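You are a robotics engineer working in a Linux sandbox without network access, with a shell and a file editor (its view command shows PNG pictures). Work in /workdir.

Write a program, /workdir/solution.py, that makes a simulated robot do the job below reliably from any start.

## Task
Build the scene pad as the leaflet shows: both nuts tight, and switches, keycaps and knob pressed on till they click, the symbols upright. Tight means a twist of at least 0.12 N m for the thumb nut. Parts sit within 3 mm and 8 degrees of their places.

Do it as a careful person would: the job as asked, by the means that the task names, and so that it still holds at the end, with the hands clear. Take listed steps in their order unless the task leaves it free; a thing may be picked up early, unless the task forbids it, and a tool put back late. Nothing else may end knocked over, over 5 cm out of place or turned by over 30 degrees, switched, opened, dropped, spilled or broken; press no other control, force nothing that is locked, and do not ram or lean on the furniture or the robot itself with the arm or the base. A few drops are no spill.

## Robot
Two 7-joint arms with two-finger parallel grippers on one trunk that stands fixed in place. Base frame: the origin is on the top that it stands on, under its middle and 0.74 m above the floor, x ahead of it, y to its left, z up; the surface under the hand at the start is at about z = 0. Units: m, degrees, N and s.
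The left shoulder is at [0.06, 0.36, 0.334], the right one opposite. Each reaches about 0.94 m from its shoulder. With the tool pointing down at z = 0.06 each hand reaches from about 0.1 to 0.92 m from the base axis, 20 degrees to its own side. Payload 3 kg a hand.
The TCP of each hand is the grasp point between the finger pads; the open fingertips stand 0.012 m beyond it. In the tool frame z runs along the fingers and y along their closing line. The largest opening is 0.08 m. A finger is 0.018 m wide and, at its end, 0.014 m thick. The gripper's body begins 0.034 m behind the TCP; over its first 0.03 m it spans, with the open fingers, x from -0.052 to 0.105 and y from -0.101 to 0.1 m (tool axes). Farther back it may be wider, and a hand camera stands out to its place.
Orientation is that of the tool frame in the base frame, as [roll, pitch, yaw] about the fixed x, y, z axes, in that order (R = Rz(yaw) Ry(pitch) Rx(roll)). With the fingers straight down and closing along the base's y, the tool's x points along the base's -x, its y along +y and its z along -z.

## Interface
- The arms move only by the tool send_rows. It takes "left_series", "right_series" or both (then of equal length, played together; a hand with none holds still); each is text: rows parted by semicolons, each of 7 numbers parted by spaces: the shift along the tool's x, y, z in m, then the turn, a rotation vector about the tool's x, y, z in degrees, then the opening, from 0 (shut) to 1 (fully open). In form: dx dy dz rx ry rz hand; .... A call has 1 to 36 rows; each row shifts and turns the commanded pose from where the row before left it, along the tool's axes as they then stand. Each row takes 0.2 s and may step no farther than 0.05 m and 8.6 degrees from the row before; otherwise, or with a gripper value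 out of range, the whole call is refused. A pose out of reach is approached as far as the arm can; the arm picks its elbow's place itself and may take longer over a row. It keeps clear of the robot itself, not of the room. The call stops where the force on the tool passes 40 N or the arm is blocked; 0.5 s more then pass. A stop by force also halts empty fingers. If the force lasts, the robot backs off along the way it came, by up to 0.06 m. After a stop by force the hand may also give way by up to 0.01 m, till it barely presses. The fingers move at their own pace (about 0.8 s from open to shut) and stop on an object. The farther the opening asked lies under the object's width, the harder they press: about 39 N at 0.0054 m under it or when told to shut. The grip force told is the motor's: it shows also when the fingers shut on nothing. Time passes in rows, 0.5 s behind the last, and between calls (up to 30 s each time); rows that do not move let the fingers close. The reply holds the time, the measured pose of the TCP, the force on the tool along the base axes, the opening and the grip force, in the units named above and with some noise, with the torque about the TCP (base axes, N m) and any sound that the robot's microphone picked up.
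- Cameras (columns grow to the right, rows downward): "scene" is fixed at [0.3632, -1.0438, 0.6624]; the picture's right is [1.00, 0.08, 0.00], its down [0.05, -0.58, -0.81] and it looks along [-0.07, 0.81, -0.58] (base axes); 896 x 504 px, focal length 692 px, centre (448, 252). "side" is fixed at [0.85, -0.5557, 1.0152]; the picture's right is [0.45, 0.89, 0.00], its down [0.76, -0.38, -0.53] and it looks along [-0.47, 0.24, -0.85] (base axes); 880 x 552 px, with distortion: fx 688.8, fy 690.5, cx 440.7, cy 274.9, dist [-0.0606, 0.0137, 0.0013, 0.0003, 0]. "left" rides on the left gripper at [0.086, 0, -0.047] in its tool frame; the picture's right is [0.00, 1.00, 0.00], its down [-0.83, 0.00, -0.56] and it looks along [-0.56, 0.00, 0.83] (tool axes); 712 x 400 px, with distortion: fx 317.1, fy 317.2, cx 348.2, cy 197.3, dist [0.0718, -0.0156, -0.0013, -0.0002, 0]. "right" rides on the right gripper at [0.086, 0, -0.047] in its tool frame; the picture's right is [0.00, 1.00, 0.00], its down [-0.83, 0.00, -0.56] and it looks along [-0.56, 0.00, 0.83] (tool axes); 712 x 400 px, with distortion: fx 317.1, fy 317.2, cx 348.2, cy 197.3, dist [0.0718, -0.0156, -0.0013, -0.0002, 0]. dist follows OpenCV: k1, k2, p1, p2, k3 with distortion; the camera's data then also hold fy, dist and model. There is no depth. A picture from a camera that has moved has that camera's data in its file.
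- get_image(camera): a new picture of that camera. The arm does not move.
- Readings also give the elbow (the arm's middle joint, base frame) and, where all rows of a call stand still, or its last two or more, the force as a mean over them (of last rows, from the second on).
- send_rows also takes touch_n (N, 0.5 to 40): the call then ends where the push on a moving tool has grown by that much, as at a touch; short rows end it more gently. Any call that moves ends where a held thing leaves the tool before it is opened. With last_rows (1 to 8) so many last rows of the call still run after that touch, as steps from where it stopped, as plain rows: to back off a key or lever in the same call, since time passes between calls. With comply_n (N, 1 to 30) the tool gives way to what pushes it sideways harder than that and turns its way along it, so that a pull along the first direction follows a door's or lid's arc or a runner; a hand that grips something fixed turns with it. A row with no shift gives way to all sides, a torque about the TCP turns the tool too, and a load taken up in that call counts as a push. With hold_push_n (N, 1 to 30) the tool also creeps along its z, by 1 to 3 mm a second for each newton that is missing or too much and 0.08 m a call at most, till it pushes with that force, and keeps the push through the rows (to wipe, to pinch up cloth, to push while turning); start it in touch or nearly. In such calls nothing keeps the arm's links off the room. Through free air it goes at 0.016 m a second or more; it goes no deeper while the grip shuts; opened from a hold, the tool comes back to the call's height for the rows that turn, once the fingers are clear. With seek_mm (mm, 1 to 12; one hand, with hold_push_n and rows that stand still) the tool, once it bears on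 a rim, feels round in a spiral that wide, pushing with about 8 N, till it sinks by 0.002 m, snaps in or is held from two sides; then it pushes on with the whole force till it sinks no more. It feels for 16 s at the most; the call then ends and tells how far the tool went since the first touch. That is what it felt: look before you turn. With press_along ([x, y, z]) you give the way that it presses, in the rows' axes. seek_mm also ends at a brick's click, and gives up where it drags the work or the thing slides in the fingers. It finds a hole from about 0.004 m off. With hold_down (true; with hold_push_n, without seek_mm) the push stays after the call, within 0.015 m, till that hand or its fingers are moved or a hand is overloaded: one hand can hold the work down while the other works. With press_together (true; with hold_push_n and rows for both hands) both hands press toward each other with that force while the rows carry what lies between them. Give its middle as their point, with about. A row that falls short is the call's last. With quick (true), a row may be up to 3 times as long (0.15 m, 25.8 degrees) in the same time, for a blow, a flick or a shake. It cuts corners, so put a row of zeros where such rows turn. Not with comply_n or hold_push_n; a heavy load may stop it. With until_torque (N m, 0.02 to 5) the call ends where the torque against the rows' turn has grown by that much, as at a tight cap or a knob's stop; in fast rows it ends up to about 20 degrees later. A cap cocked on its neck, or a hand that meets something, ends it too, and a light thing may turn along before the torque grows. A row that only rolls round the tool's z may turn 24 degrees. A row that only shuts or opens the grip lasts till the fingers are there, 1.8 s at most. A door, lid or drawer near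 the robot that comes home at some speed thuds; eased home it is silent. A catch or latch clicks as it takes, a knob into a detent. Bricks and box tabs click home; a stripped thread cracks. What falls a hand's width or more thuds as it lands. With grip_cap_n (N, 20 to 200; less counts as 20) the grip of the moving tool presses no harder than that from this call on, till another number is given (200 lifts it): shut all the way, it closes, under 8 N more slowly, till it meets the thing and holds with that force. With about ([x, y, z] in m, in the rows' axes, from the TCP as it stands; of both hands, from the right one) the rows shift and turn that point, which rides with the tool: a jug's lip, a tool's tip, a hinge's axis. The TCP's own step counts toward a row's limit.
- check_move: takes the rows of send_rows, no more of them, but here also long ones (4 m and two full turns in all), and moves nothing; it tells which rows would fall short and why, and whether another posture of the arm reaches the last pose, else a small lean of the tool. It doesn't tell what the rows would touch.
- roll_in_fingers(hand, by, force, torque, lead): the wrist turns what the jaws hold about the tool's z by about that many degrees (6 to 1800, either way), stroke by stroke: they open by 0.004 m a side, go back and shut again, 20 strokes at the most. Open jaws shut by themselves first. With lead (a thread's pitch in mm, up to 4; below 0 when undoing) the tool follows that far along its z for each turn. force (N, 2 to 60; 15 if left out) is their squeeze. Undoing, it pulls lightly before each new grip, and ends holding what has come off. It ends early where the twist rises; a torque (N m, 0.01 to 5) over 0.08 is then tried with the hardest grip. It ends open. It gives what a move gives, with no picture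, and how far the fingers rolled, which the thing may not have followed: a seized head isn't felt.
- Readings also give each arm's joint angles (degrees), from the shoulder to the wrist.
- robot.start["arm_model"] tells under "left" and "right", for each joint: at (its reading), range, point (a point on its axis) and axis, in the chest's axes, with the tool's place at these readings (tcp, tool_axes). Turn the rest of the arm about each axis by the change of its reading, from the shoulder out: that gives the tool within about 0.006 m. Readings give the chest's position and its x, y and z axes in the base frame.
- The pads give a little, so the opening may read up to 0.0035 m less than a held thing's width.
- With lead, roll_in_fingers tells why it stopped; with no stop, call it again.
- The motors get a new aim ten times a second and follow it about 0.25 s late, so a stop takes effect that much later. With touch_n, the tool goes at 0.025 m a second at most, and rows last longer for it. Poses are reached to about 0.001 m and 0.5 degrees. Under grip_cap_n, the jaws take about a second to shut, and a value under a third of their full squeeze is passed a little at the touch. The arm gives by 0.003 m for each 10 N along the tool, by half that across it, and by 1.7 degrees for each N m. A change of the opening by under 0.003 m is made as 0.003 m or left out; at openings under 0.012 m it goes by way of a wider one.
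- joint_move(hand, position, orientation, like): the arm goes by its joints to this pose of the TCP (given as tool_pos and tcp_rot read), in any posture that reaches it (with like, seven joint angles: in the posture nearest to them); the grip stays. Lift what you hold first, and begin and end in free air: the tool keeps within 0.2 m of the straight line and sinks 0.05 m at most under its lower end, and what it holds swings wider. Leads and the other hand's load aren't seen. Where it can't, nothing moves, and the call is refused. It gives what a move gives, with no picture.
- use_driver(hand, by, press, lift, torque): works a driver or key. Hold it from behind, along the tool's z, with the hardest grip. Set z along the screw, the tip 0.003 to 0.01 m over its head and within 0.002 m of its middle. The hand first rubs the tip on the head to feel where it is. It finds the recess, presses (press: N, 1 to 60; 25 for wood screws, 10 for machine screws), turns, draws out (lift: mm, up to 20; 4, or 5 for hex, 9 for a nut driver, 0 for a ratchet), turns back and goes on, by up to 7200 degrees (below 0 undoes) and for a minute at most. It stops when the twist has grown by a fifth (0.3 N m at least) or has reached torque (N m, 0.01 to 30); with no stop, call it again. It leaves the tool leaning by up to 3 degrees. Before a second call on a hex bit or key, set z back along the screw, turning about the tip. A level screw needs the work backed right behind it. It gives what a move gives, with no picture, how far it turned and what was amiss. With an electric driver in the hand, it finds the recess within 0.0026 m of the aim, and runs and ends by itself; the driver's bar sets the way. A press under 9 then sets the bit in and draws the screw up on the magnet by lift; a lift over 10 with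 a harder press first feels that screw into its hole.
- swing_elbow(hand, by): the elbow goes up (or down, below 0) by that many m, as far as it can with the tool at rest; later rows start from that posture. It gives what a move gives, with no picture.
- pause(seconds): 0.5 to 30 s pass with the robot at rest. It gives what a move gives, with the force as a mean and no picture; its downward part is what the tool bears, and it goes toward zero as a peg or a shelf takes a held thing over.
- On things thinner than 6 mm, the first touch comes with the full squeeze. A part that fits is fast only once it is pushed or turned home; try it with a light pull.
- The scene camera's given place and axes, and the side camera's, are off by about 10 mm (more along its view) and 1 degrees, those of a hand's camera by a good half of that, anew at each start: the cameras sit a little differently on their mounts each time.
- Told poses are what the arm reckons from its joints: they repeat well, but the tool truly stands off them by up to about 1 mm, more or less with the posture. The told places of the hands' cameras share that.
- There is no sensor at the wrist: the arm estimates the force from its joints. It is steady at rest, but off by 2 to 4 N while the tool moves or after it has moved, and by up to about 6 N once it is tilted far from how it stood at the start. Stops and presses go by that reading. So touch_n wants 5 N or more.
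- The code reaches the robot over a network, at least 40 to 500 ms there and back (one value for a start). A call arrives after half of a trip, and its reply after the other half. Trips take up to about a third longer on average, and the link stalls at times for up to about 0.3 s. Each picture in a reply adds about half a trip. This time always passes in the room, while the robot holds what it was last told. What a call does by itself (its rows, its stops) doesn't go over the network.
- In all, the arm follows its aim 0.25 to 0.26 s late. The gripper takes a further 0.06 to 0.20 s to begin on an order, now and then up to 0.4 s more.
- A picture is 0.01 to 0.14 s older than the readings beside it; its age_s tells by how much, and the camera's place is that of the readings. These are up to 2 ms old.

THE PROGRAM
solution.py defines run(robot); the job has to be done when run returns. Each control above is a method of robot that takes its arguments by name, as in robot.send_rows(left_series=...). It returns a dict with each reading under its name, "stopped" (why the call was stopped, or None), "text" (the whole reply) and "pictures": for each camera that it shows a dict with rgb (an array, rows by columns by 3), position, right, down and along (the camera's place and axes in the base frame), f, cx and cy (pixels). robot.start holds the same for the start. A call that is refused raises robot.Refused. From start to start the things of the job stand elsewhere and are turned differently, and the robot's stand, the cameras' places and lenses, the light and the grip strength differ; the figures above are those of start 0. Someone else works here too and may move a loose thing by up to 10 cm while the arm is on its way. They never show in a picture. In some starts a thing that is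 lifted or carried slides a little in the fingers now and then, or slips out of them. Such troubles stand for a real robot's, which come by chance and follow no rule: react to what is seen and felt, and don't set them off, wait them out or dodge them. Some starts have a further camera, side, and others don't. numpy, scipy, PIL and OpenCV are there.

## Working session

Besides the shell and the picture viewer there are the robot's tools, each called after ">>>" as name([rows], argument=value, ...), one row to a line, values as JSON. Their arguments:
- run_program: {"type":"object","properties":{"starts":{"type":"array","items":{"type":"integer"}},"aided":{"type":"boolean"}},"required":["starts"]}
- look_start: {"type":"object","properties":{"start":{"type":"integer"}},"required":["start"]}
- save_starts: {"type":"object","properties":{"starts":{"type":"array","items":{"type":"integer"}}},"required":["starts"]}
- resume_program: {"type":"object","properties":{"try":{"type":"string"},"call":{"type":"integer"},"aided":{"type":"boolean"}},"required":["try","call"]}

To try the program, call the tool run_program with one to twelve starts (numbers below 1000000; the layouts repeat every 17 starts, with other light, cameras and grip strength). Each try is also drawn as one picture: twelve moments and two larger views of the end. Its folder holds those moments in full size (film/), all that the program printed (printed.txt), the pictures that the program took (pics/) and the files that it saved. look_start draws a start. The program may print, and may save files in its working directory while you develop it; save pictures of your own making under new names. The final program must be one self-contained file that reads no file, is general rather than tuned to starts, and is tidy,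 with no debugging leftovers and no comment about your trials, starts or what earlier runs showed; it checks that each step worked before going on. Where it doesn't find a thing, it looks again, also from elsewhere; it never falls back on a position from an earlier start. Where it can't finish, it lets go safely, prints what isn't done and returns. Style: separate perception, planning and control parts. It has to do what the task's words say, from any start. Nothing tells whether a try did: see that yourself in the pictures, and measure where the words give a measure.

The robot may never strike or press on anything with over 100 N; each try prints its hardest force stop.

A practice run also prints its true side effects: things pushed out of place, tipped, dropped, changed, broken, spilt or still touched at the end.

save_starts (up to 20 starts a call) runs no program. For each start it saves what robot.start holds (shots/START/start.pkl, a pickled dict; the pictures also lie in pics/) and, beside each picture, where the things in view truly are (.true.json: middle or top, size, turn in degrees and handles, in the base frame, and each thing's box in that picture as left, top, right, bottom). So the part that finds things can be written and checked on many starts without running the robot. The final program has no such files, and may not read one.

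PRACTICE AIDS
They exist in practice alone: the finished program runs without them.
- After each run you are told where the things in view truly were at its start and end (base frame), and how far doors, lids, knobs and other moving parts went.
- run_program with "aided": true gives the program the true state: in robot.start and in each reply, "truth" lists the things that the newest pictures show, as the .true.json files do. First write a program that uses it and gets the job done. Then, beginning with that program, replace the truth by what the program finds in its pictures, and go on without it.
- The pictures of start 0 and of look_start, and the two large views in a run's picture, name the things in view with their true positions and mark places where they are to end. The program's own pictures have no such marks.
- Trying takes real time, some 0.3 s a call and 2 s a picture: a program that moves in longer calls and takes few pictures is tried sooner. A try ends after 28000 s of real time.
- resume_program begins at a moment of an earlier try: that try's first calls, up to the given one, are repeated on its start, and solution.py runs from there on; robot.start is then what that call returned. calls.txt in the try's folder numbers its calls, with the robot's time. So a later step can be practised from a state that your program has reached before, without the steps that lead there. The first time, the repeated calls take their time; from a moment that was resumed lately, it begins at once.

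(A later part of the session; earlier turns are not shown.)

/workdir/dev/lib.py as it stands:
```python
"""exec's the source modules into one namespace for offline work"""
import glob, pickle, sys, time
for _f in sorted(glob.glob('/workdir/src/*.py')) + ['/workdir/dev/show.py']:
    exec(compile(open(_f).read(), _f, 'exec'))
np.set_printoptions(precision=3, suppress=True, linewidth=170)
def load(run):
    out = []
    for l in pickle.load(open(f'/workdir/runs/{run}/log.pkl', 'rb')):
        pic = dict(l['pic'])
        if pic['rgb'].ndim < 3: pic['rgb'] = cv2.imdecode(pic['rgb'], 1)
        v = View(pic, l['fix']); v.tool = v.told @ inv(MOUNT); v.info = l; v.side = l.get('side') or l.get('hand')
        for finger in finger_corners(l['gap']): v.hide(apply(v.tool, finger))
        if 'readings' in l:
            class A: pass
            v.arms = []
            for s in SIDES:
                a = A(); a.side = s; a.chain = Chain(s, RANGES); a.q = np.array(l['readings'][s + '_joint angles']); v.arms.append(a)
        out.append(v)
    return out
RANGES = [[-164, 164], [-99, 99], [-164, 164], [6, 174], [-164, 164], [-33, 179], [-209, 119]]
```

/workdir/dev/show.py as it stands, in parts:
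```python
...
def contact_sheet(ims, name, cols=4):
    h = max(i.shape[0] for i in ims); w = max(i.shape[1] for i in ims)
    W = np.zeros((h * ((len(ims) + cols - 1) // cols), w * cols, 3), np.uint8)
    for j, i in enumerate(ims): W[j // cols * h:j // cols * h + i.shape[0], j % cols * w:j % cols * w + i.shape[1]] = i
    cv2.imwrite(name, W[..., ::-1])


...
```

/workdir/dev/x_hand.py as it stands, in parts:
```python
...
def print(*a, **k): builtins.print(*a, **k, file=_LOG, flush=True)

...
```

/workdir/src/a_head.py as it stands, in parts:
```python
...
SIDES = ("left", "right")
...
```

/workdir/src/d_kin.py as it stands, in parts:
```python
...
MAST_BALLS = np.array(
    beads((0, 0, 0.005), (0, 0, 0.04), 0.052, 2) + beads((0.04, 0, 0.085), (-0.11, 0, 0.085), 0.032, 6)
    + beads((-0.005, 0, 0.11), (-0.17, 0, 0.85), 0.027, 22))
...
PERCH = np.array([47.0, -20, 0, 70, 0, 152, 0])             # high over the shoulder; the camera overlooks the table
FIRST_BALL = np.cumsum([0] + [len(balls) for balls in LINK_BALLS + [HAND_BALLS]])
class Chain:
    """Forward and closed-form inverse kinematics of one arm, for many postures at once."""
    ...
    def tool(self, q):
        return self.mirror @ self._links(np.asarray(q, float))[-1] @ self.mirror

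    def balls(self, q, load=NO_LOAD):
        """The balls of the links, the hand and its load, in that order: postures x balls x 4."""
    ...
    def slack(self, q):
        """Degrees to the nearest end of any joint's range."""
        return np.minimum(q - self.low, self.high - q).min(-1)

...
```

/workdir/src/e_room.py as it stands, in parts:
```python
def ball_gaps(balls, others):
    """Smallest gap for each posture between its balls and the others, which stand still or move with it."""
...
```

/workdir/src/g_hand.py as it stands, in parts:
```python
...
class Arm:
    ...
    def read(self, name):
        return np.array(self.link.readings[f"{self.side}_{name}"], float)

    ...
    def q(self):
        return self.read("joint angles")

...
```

>>> run_program(starts=[0,3,8,9])

```text
start 0: the program ran to its end; ended at 721 s after 317 calls; force stops 0; side effects: none; picture: runs/025_start0/film.png
truly, at the start (base frame, m): scene pad board middle [0.399, -0.084, 0.012], turned -39.0 degrees; switch plate middle [0.204, 0.007, 0.015], turned -23.0 degrees; thumb nut middle [0.428, -0.256, 0.006], turned 136.0 degrees; thumb nut middle [0.505, -0.188, 0.006], turned 92.0 degrees; key switch middle [0.317, -0.329, 0.008], turned -54.0 degrees; key switch middle [0.395, -0.42, 0.008], turned 49.0 degrees; key switch middle [0.464, -0.313, 0.008], turned 138.0 degrees; key switch middle [0.433, -0.211, 0.008], turned -68.0 degrees; key switch middle [0.258, -0.416, 0.008], turned 111.0 degrees; key switch middle [0.223, -0.282, 0.008], turned 42.0 degrees; record keycap middle [0.217, -0.465, 0.005], turned -7.0 degrees; play keycap middle [0.55, -0.365, 0.005], turned 21.0 degrees; pause keycap middle [0.492, -0.407, 0.005], turned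 -6.0 degrees; stop keycap middle [0.399, -0.285, 0.005], turned 77.0 degrees; plus keycap middle [0.347, -0.402, 0.005], turned 143.0 degrees; minus keycap middle [0.555, -0.211, 0.005], turned 10.0 degrees
truly, at the end (base frame, m): scene pad board middle [0.399, -0.084, 0.012], turned -39.0 degrees; switch plate middle [0.204, 0.007, 0.015], turned -23.0 degrees; thumb nut middle [0.428, -0.256, 0.006], turned 136.0 degrees; thumb nut middle [0.505, -0.188, 0.006], turned 92.0 degrees; key switch middle [0.317, -0.329, 0.008], turned -54.0 degrees; key switch middle [0.395, -0.42, 0.008], turned 49.0 degrees; key switch middle [0.464, -0.313, 0.008], turned 138.0 degrees; key switch middle [0.433, -0.211, 0.008], turned -68.0 degrees; key switch middle [0.258, -0.416, 0.008], turned 111.0 degrees; key switch middle [0.223, -0.282, 0.008], turned 42.0 degrees; record keycap middle [0.217, -0.465, 0.005], turned -7.0 degrees; play keycap middle [0.55, -0.365, 0.005], turned 21.0 degrees; pause keycap middle [0.492, -0.407, 0.005], turned -6.0 degrees; stop keycap middle [0.399, -0.285, 0.005], turned 77.0 degrees; plus keycap middle [0.347, -0.402, 0.005], turned 143.0 degrees; minus keycap middle [0.555, -0.211, 0.005], turned 10.0 degrees

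start 3: the program ran to its end; ended at 677 s after 306 calls; force stops 0; side effects: none; picture: runs/025_start3/film.png
truly, at the start (base frame, m): scene pad board middle [0.197, 0.06, 0.012], turned -17.0 degrees; switch plate middle [0.345, 0.14, 0.015], turned -101.0 degrees; thumb nut middle [0.247, -0.239, 0.006], turned 48.0 degrees; thumb nut middle [0.075, -0.045, 0.006], turned -155.0 degrees; key switch middle [0.317, -0.126, 0.008], turned 77.0 degrees; key switch middle [0.312, -0.197, 0.008], turned -67.0 degrees; key switch middle [0.404, -0.082, 0.008], turned 78.0 degrees; key switch middle [0.185, -0.381, 0.008], turned -132.0 degrees; key switch middle [0.113, -0.141, 0.008], turned -113.0 degrees; key switch middle [0.047, -0.145, 0.008], turned 69.0 degrees; record keycap middle [0.245, -0.475, 0.005], turned -40.0 degrees; play keycap middle [0.307, -0.019, 0.005], turned 54.0 degrees; pause keycap middle [0.092, -0.19, 0.005], turned 51.0 degrees; stop keycap middle [0.358, -0.013, 0.005], turned -138.0 degrees; plus keycap middle [0.373, -0.213, 0.005], turned 123.0 degrees; minus keycap middle [0.33, -0.33, 0.005], turned 24.0 degrees
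truly, at the end (base frame, m): scene pad board middle [0.197, 0.06, 0.012], turned -17.0 degrees; switch plate middle [0.345, 0.14, 0.015], turned -101.0 degrees; thumb nut middle [0.247, -0.239, 0.006], turned 48.0 degrees; thumb nut middle [0.075, -0.045, 0.006], turned -155.0 degrees; key switch middle [0.317, -0.126, 0.008], turned 77.0 degrees; key switch middle [0.312, -0.197, 0.008], turned -67.0 degrees; key switch middle [0.404, -0.082, 0.008], turned 78.0 degrees; key switch middle [0.185, -0.381, 0.008], turned -132.0 degrees; key switch middle [0.113, -0.141, 0.008], turned -113.0 degrees; key switch middle [0.047, -0.145, 0.008], turned 69.0 degrees; record keycap middle [0.245, -0.475, 0.005], turned -40.0 degrees; play keycap middle [0.307, -0.019, 0.005], turned 54.0 degrees; pause keycap middle [0.092, -0.19, 0.005], turned 51.0 degrees; stop keycap middle [0.358, -0.013, 0.005], turned -138.0 degrees; plus keycap middle [0.373, -0.213, 0.005], turned 123.0 degrees; minus keycap middle [0.33, -0.33, 0.005], turned 24.0 degrees

start 8: the program ran to its end; ended at 749 s after 312 calls; force stops 0; side effects: none; picture: runs/025_start8/film.png
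truly, at the start (base frame, m): scene pad board middle [0.202, 0.273, 0.012], turned -151.0 degrees; switch plate middle [0.5, 0.325, 0.015], turned -102.0 degrees; thumb nut middle [0.284, 0.318, 0.006], turned 59.0 degrees; thumb nut middle [0.178, 0.069, 0.006], turned -123.0 degrees; key switch middle [0.117, 0.013, 0.008], turned -58.0 degrees; key switch middle [0.12, 0.063, 0.008], turned 178.0 degrees; key switch middle [0.256, -0.072, 0.008], turned 169.0 degrees; key switch middle [0.357, 0.104, 0.008], turned 116.0 degrees; key switch middle [0.228, 0.03, 0.008], turned -44.0 degrees; key switch middle [0.072, 0.078, 0.008], turned 100.0 degrees; record keycap middle [0.44, 0.168, 0.005], turned 4.0 degrees; play keycap middle [-0.031, 0.104, 0.005], turned -67.0 degrees; pause keycap middle [0.129, -0.065, 0.005], turned -140.0 degrees; stop keycap middle [0.286, 0.041, 0.005], turned 87.0 degrees; plus keycap middle [0.469, 0.126, 0.005], turned -127.0 degrees; minus keycap middle [0.158, 0.129, 0.005], turned 101.0 degrees
truly, at the end (base frame, m): scene pad board middle [0.202, 0.273, 0.012], turned -151.0 degrees; switch plate middle [0.5, 0.325, 0.015], turned -102.0 degrees; thumb nut middle [0.284, 0.318, 0.006], turned 59.0 degrees; thumb nut middle [0.149, -0.006, 0.006], turned -121.0 degrees; key switch middle [0.117, 0.013, 0.008], turned -58.0 degrees; key switch middle [0.12, 0.063, 0.008], turned 178.0 degrees; key switch middle [0.256, -0.072, 0.008], turned 169.0 degrees; key switch middle [0.357, 0.104, 0.008], turned 116.0 degrees; key switch middle [0.228, 0.03, 0.008], turned -44.0 degrees; key switch middle [0.072, 0.078, 0.008], turned 100.0 degrees; record keycap middle [0.44, 0.168, 0.005], turned 4.0 degrees; play keycap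 middle [-0.031, 0.104, 0.005], turned -67.0 degrees; pause keycap middle [0.129, -0.065, 0.005], turned -140.0 degrees; stop keycap middle [0.286, 0.041, 0.005], turned 87.0 degrees; plus keycap middle [0.469, 0.126, 0.005], turned -127.0 degrees; minus keycap middle [0.158, 0.129, 0.005], turned 101.0 degrees

start 9: the program ran to its end; ended at 691 s after 314 calls; force stops 1, the hardest at 40 N; side effects: none; picture: runs/025_start9/film.png
truly, at the start (base frame, m): scene pad board middle [0.07, 0.146, 0.012], turned 97.0 degrees; switch plate middle [0.363, 0.225, 0.015], turned -72.0 degrees; thumb nut middle [0.256, -0.164, 0.006], turned -44.0 degrees; thumb nut middle [0.165, -0.189, 0.006], turned -163.0 degrees; key switch middle [0.057, -0.205, 0.008], turned -146.0 degrees; key switch middle [0.371, -0.14, 0.008], turned 27.0 degrees; key switch middle [0.131, -0.264, 0.008], turned -165.0 degrees; key switch middle [0.373, -0.102, 0.008], turned -18.0 degrees; record keycap middle [0.114, -0.041, 0.005], turned -157.0 degrees; play keycap middle [0.399, -0.204, 0.005], turned -105.0 degrees; pause keycap middle [0.268, -0.24, 0.005], turned -145.0 degrees; stop keycap middle [0.143, -0.001, 0.005], turned 0.0 degrees; plus keycap middle [0.087, -0.082, 0.005], turned 142.0 degrees; volume knob middle [0.154, -0.074, 0.008], turned 25.0 degrees; leaflet middle [0.557, -0.018, 0.133], turned -83.0 degrees; parts rest middle [0.319, 0.211, 0.006], turned -72.0 degrees
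truly, at the end (base frame, m): scene pad board middle [0.07, 0.146, 0.012], turned 97.0 degrees; switch plate middle [0.363, 0.225, 0.015], turned -72.0 degrees; thumb nut middle [0.256, -0.164, 0.006], turned -44.0 degrees; thumb nut middle [0.165, -0.189, 0.006], turned -163.0 degrees; key switch middle [0.057, -0.205, 0.008], turned -146.0 degrees; key switch middle [0.301, -0.175, 0.008], turned 133.0 degrees; key switch middle [0.371, -0.14, 0.008], turned 27.0 degrees; key switch middle [0.131, -0.264, 0.008], turned -165.0 degrees; key switch middle [0.373, -0.102, 0.008], turned -18.0 degrees; key switch middle [0.368, 0.063, 0.008], turned 97.0 degrees; record keycap middle [0.114, -0.041, 0.005], turned -157.0 degrees; play keycap middle [0.399, -0.204, 0.005], turned -105.0 degrees; pause keycap middle [0.268, -0.24, 0.005], turned -145.0 degrees; stop keycap middle [0.143, -0.001, 0.005], turned 0.0 degrees; plus keycap middle [0.087, -0.082, 0.005], turned 142.0 degrees; minus keycap middle [0.251, -0.401, 0.005], turned 71.0 degrees
```

```bash
cd /workdir; grep -B1 -A1 "STOP" runs/025_start9/log.txt | cut -c1-420; cat > dev/t_probe.py <<'E'
exec(open('/workdir/dev/lib.py').read())
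P=[p for s in (0,3,8,9) for p in pickle.load(open(f'/workdir/runs/025_start{s}/probe.pkl','rb'))]
print(len(P),sum(p['ok'] is None for p in P),sum(p['ok'] is False for p in P))
C={s:Chain(s,RANGES) for s in SIDES}
for p in P:
    if p['ok'] is False:
        T=C[p['side']].tool(p['q']); print(p['side'][0],'back' if p.get('back') else '',p['a'].round().astype(int),p['q'].round().astype(int),(T[:3,3]*1e3).round().astype(int),'tilt %.0f'%np.degrees(np.arcsin(T[2,0])))
d=np.array([np.abs(p['got']-p['q']).max() for p in P if p['ok']]); print('posture error',np.percentile(d,[50,90,97,100]))
E
python dev/t_probe.py
```

```text
   #267 617.6 r joint  [-120.5, -163.4, 724.7] [-170.9, -12.7, -127.4] q [43, -36, 34, 74, 29, 149, 40]  dq [9, 24, -8, -10, 1, 5, -5] F [-0.1, 1.5, -0.8] gap 80.0 the right wrist leant on something, up to 17 N / stopped (right hand): the force on the tool passed its limit at 40 N (the readings are from after the stop); the commanded pose is now the measured one
STOP the right arm was stopped on its way
   #268 619.0 r joint  [-120.3, -163.7, 724.5] [-171.1, -12.7, -127.4] q [43, -36, 34, 74, 30, 149, 40]  dq [9, -14, 30, -36, -10, 32, 85] F [0.1, 1.6, -0.6] gap 80.0 stopped (right hand): the arm was blocked (arm near the robot's body); the commanded pose is now the measured one
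STOP the right arm was stopped on its way
   #269 620.9 r joint  [-76.7, -93.4, 741.3] [161.9, -0.9, -116.3] q [29, -46, 23, 86, 48, 133, 16]  dq [2, 1, 0, 0, -1, -1, 1] F [0.4, -0.3, 0.6] gap 80.0 
1228 10 64
l  [ 47 -20   0  70   0 152   0] [ 12 -30  38 116 -75  54 -72] [421 -17 711] tilt 75
l  [ 30  -4  36 131  99  46 -26] [ 16   7  62 163 155 -15 -53] [131 177  85] tilt -0
l  [ 117   16  -34  151  122   -8 -158] [ 110   31  -27  155  156  -30 -197] [198 257  85] tilt 40
l  [ 65  -5   3 156 138  -5 -24] [ 61   1 -21 168 158 -21 -23] [202 322 102] tilt -12
l  [ 61 -27  -3  75  15 145   8] [130 -35  15 121 102  93  -1] [-378  367  762] tilt -5
r  [ 61 -10  -7  98   0 112  -4] [ 79  33  -1 111   1  36 -14] [194 249  85] tilt -0
r  [ 62 -52 -45 121 -35 126 -68] [  78  -86  -90  171  -72  103 -134] [ 239 -311  118] tilt -24
r  [ 14   0  30 140 116  26 -51] [-21   7  64 163 155 -15 -68] [ 222 -253   85] tilt 0
r  [  13   -1  -44  142 -118   27   -4] [  18    6  -75  166 -157  -14   -5] [ 179 -492   85] tilt -0
r  [  13    5  -28  139 -118   18 -150] [   7   14  -41  161 -157  -26 -200] [ 198 -421   85] tilt 15
r  [  33    6   52  157  139    3 -104] [  39    7   60  162  156  -15 -149] [  61 -163   85] tilt -0
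r  [ 20  -2  58 143 122  27 -46] [ 11   4  80 167 162 -13 -59] [  82 -193   85] tilt -0
l  [  20   13   11  151 -135  -17 -151] [   9   18   -9  161 -160  -30 -185] [157 311  85] tilt 28
l  [ 47   6  13  91   0  93 -15] [ 80  33  -1 111   1  36 -23] [ 170 -252   85] tilt -0
l  [ 31 -23  10  73   0 149  -7] [-66 -18  42  98 -72  68 -78] [526 647 768] tilt 71
l  [ -21    5   71  163 -133   28  -41] [ -13   18   85  166 -153   15  -53] [57 65 85] tilt 28
l  [  39   -1    8  145  -99   24 -125] [  43    7    6  169 -132  -17 -164] [ 77 174  85] tilt 15
r  [56  5  6 94 -1 93 22] [ 75  28   2 119  -2  32  43] [189 211  85] tilt -0
r  [ 76  10  -6 108 -46  68 -44] [ 89  23  -6 131 -68  21 -65] [125 182  85] tilt 28
r  [ -10    0  -53  141 -117   27  -96] [ -30    6  -70  165 -156  -15 -128] [  61 -545   85] tilt -0
r  [ -12  -11   28  147 -102   38  -20] [ -32   -8   38  172 -135    0  -26] [ 268 -298   85] tilt 15
r  [-104   12   31  140 -109   20 -120] [-150   22   38  162 -145  -24 -158] [ 151 -530  102] tilt 34
r  [ 60 -54 -47 119 -44 124  17] [ 77 -87 -97 168 -87  97  37] [ 293 -322   85] tilt 15
r  [ 103   -1  -49  143 -118   27   25] [ 141    5  -84  167 -157  -13   34] [ 125 -203   85] tilt 0
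r  [ 80 -41 -40 120 -39 112 -87] [ 126  -65  -88  169  -80   77 -167] [ 200 -147  102] tilt -12
r  [ 42 -22   4  71  -1 150  -3] [  5 -19   5  84  47  89 -50] [ 462 -128  798] tilt -50
r  [ 52 -55 -43 119 -38 129 -72] [  64  -90  -90  166  -75  109 -140] [ 270 -386  118] tilt -24
r back [ 62  75 -84 169  80  83 -53] [ 54  30 -60 151  13 141 -19] [ 181 -332  303] tilt 59
r  [  29    2    6  148  125   10 -143] [   5    9   21  165  156  -22 -179] [ 196 -352   85] tilt 15
r  [-36  34  62 132 -51 125  35] [-83  88  76 167 -70 108  58] [ 173 -278   85] tilt 40
r  [-68  -6  41 141 -79  58 -77] [-117   11   61  166 -146   -9 -119] [ 254 -449   85] tilt 15
r  [  62  -20  -34  132  -88   57 -110] [  79    5  -82  167 -157  -14 -194] [ 230 -336   85] tilt -0
r  [ 12  -9   2 129 -84  67  16] [ -21    2   -5  165 -149  -21   31] [ 241 -359  102] tilt -12
l  [-123   22   31  131 -104  -15 -119] [-156   28   19  164 -135  -26 -182] [101 535  85] tilt 40
l  [  6 -53 -43 121 -34 122 -58] [ -20  -87  -93  170  -70   95 -110] [119 547 118] tilt -24
l  [  69    0  -34  140 -116   26   34] [  95    7  -61  162 -155  -15   49] [204 226  85] tilt -0
l  [  1 -16  26 122 -66  81 -11] [ -30   -9   43  172 -132   12  -14] [305 303  85] tilt 28
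r  [  64   28   -6   87    2   69 -133] [  76   41   -2   96    1   43 -194] [240 297  85] tilt -0
r  [ 57  11  -1  84   0  97 -12] [ 73  41   2  98   3  30 -17] [238 329 102] tilt -12
r  [  44   12   16   88  -15   89 -102] [  43   45   35  106  -31   27 -200] [197 300  85] tilt 15
r  [  81   -5   -5  156  142   20 -106] [ 104   -9   -3  171  160   -7 -152] [  59 -168  102] tilt -12
r  [  46  -15   29  169 -133   24 -179] [  56  -18   27  172 -144   -1 -197] [  67 -122  118] tilt -24
r  [ 123    8  -69  145 -104   12   91] [ 154   20  -81  164 -122  -24  109] [  68 -135   85] tilt -0
r  [ 34 -22   8  71   1 150  -5] [ 92 -46  36 105  -4 150  59] [-107 -308  622] tilt -8
r  [ 34  -6  39 164 139  21  33] [ 27   5  81 167 157 -14 100] [  34 -190   85] tilt -0
r  [-105  -17  -49  166 -147   -5   37] [ -73    1  -31  169 -160  -21   16] [  83 -489  102] tilt -12
r  [ 88 -24 -14 170  91  39  99] [107 -14 -86 170 128 -18  64] [ 247 -351   85] tilt -0
l  [ 45 -20   1  70   0 152  -1] [ -20  -39   16  107 -102   22 -171] [481 313 917] tilt -3
l  [ -16   14  -35  138  118  -17 -136] [ -10   29  -23  166  131  -23 -176] [ 38 546  85] tilt 40
l  [ 51   1  21 140 104  20 -97] [  48    8   32  163  139  -24 -129] [179 205  94] tilt 6
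l  [ -19   60   80  138  -64  114 -118] [ -34   82   88  166  -83   91 -143] [119 109 102] tilt -12
l  [  40  -10   -9  145 -107   32   84] [  43   -6  -16  170 -143   -7  112] [207 201 102] tilt -12
l  [ 63 -54 -44 121 -36 125 -65] [  86  -88  -91  170  -71  102 -125] [227 277 118] tilt -24
l  [ -44   -9  -30  147 -101   28   40] [ -77   -4  -38  172 -134  -13   55] [ 88 554 102] tilt -12
l  [-57 -11  30 146 113  31 -75] [-94  -8  42 171 151  -9 -98] [105 548 102] tilt -12
r  [  2  46  67 144 -40 119  36] [-42  89  75 172 -73 112  55] [  78 -249   85] tilt 40
r  [  3 -51 -45 120 -41 121 -68] [ -34  -84  -93  169  -83   92 -131] [  29 -600  102] tilt -12
r  [-39  50  77 154 -32  79  52] [-34  77  83 168 -80  82  64] [  88 -123   85] tilt 15
r  [ -12   13   46  154 -117    5  -88] [ -13   25   54  167 -156  -12 -140] [  55 -179   85] tilt 28
r  [ 37 -21   6  70   0 152  -4] [ 35 -60  42  84  29 144  45] [-216 -177  639] tilt -7
r  [ 43 -36  34  74  29 149  40] [ 35 -22   4 110  39 117 -45] [221 -39 578] tilt -12
r  [ 29 -46  23  86  48 133  16] [ -6 -36  24 102  68  97  -9] [286  11 745] tilt -24
r back [ 29 -46  23  86  48 133  16] [ 43 -36  34  74  30 149  40] [-121 -163  725] tilt 13
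r  [-10  17  50 130 -16 124  22] [-55  82  81 172 -80 117  28] [ 168 -274   85] tilt 40
posture error [ 1.768  6.691 11.602 31.963]
```

```bash
cd /workdir; cat >> dev/t_probe.py <<'E'
print('----')
names=['l1','l2','l3','l4','fore','wrist','hand']
def feats(side,q):
    c=C[side]; o=C['left' if side=='right' else 'right']; B=c.balls(q)[0]; O=o.balls(PERCH)[0]
    G={n:B[FIRST_BALL[k]:FIRST_BALL[k+1]] for k,n in enumerate(names)}
    H={'foot':c.foot,**G,'mast':MAST_BALLS,'ofoot':o.foot,**{'o'+n:O[FIRST_BALL[k]:FIRST_BALL[k+1]] for k,n in enumerate(names)}}
    out={}
    for a in ('fore','wrist','hand','l3','l4'):
        for b in H:
            if b in names and names.index(b)>names.index(a)-2: continue
            out[a+'-'+b]=ball_gaps(G[a][None],H[b])[0]*1e3
    out['slack']=c.slack(q); out['q4']=174-q[3]
    return out
ok=[feats(p['side'],p['got']) for p in P if p['ok']]
bad=[(p,feats(p['side'],p['q'])) for p in P if p['ok'] is False and not p.get('back')]
for k in ok[0]:
    a=np.array([f[k] for f in ok]); b=np.array([f[k] for p,f in bad])
    if min(a.min(),b.min())<60: print(k,'ok lowest',np.sort(a)[[0,2,5,10,20,40]].round(),' bad',np.sort(b)[[0,2,5,10,20]].round())
pickle.dump((ok,bad),open('/workdir/tmp/pf.pkl','wb'))
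E
python dev/t_probe.py | sed -n '/----/,$p'; python - <<'E'
exec(open('/workdir/dev/lib.py').read())
ims=[]
for s in (9,10,2):
    st=pickle.load(open(f'/workdir/shots/{s}/start.pkl','rb'))
    ims.append(st['pictures']['scene']['rgb'])
import glob
f=sorted(glob.glob('/workdir/runs/025_start9/film/*'))
ims.append(cv2.resize(cv2.imread(f[len(f)//2])[...,::-1],(896,504)))
contact_sheet([cv2.resize(i,(712,400)) for i in ims],'/workdir/tmp/a.png',2)
E
```

```text
----
fore-foot ok lowest [105. 134. 142. 156. 170. 189.]  bad [ 58. 124. 148. 154. 171.]
fore-l1 ok lowest [ 33.  41.  44.  68.  87. 107.]  bad [-22. -20. -15.  62.  84.]
fore-l2 ok lowest [37. 45. 53. 70. 74. 83.]  bad [-38. -12.  45.  54.  78.]
fore-l3 ok lowest [56. 56. 56. 56. 57. 60.]  bad [56. 56. 56. 57. 59.]
fore-mast ok lowest [ 8. 17. 26. 32. 49. 72.]  bad [ 31.  39.  92. 132. 185.]
fore-ol1 ok lowest [ 43.  69. 109. 156. 203. 257.]  bad [ 53.  92. 131. 335. 459.]
fore-ol2 ok lowest [ 53.  55.  68.  95. 162. 216.]  bad [ 44.  47. 106. 297. 414.]
fore-ohand ok lowest [31. 38. 43. 52. 54. 69.]  bad [148. 199. 245. 317. 355.]
wrist-l1 ok lowest [29. 33. 45. 55. 65. 92.]  bad [ 2. 14. 39. 58. 74.]
wrist-l2 ok lowest [16. 20. 35. 50. 65. 97.]  bad [ 1.  9. 13. 40. 67.]
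wrist-mast ok lowest [17. 27. 41. 47. 65. 85.]  bad [ 31.  68.  78.  99. 181.]
wrist-ol1 ok lowest [ 87.  94.  98. 118. 155. 231.]  bad [ 53.  71.  96. 355. 408.]
wrist-ol2 ok lowest [ 50.  82.  86. 100. 135. 196.]  bad [ 52.  88.  94. 314. 346.]
wrist-ohand ok lowest [44. 47. 53. 63. 77. 85.]  bad [ 53. 209. 360. 371. 479.]
hand-foot ok lowest [36. 42. 44. 49. 54. 71.]  bad [ 6. 10. 13. 19. 32.]
hand-l1 ok lowest [30. 33. 43. 45. 54. 68.]  bad [ 1.  5.  8. 14. 32.]
hand-l2 ok lowest [ 49.  68.  75.  84.  96. 110.]  bad [42. 49. 66. 70. 84.]
hand-fore ok lowest [12. 12. 13. 13. 13. 13.]  bad [13. 14. 15. 17. 19.]
hand-mast ok lowest [10. 12. 13. 15. 20. 26.]  bad [ 22.  38.  70.  93. 159.]
hand-ofoot ok lowest [ 49.  51.  62.  75. 117. 195.]  bad [ 28.  33.  40. 346. 414.]
hand-ol1 ok lowest [ 44.  48.  59.  76. 120. 151.]  bad [ 25.  36.  44. 347. 414.]
hand-ol2 ok lowest [ 60.  88.  97. 111. 118. 141.]  bad [ 81.  93.  95. 360. 392.]
hand-ohand ok lowest [ 32.  35.  43.  74.  85. 114.]  bad [ 60. 177. 425. 456. 567.]
l4-l2 ok lowest [47. 47. 47. 47. 47. 47.]  bad [47. 47. 47. 47. 47.]
l4-mast ok lowest [ 46.  78.  89.  97. 114. 149.]  bad [ 56. 121. 132. 165. 249.]
slack ok lowest [0. 1. 2. 2. 3. 5.]  bad [2. 2. 2. 3. 6.]
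q4 ok lowest [1. 2. 2. 2. 4. 7.]  bad [2. 2. 2. 4. 7.]
```

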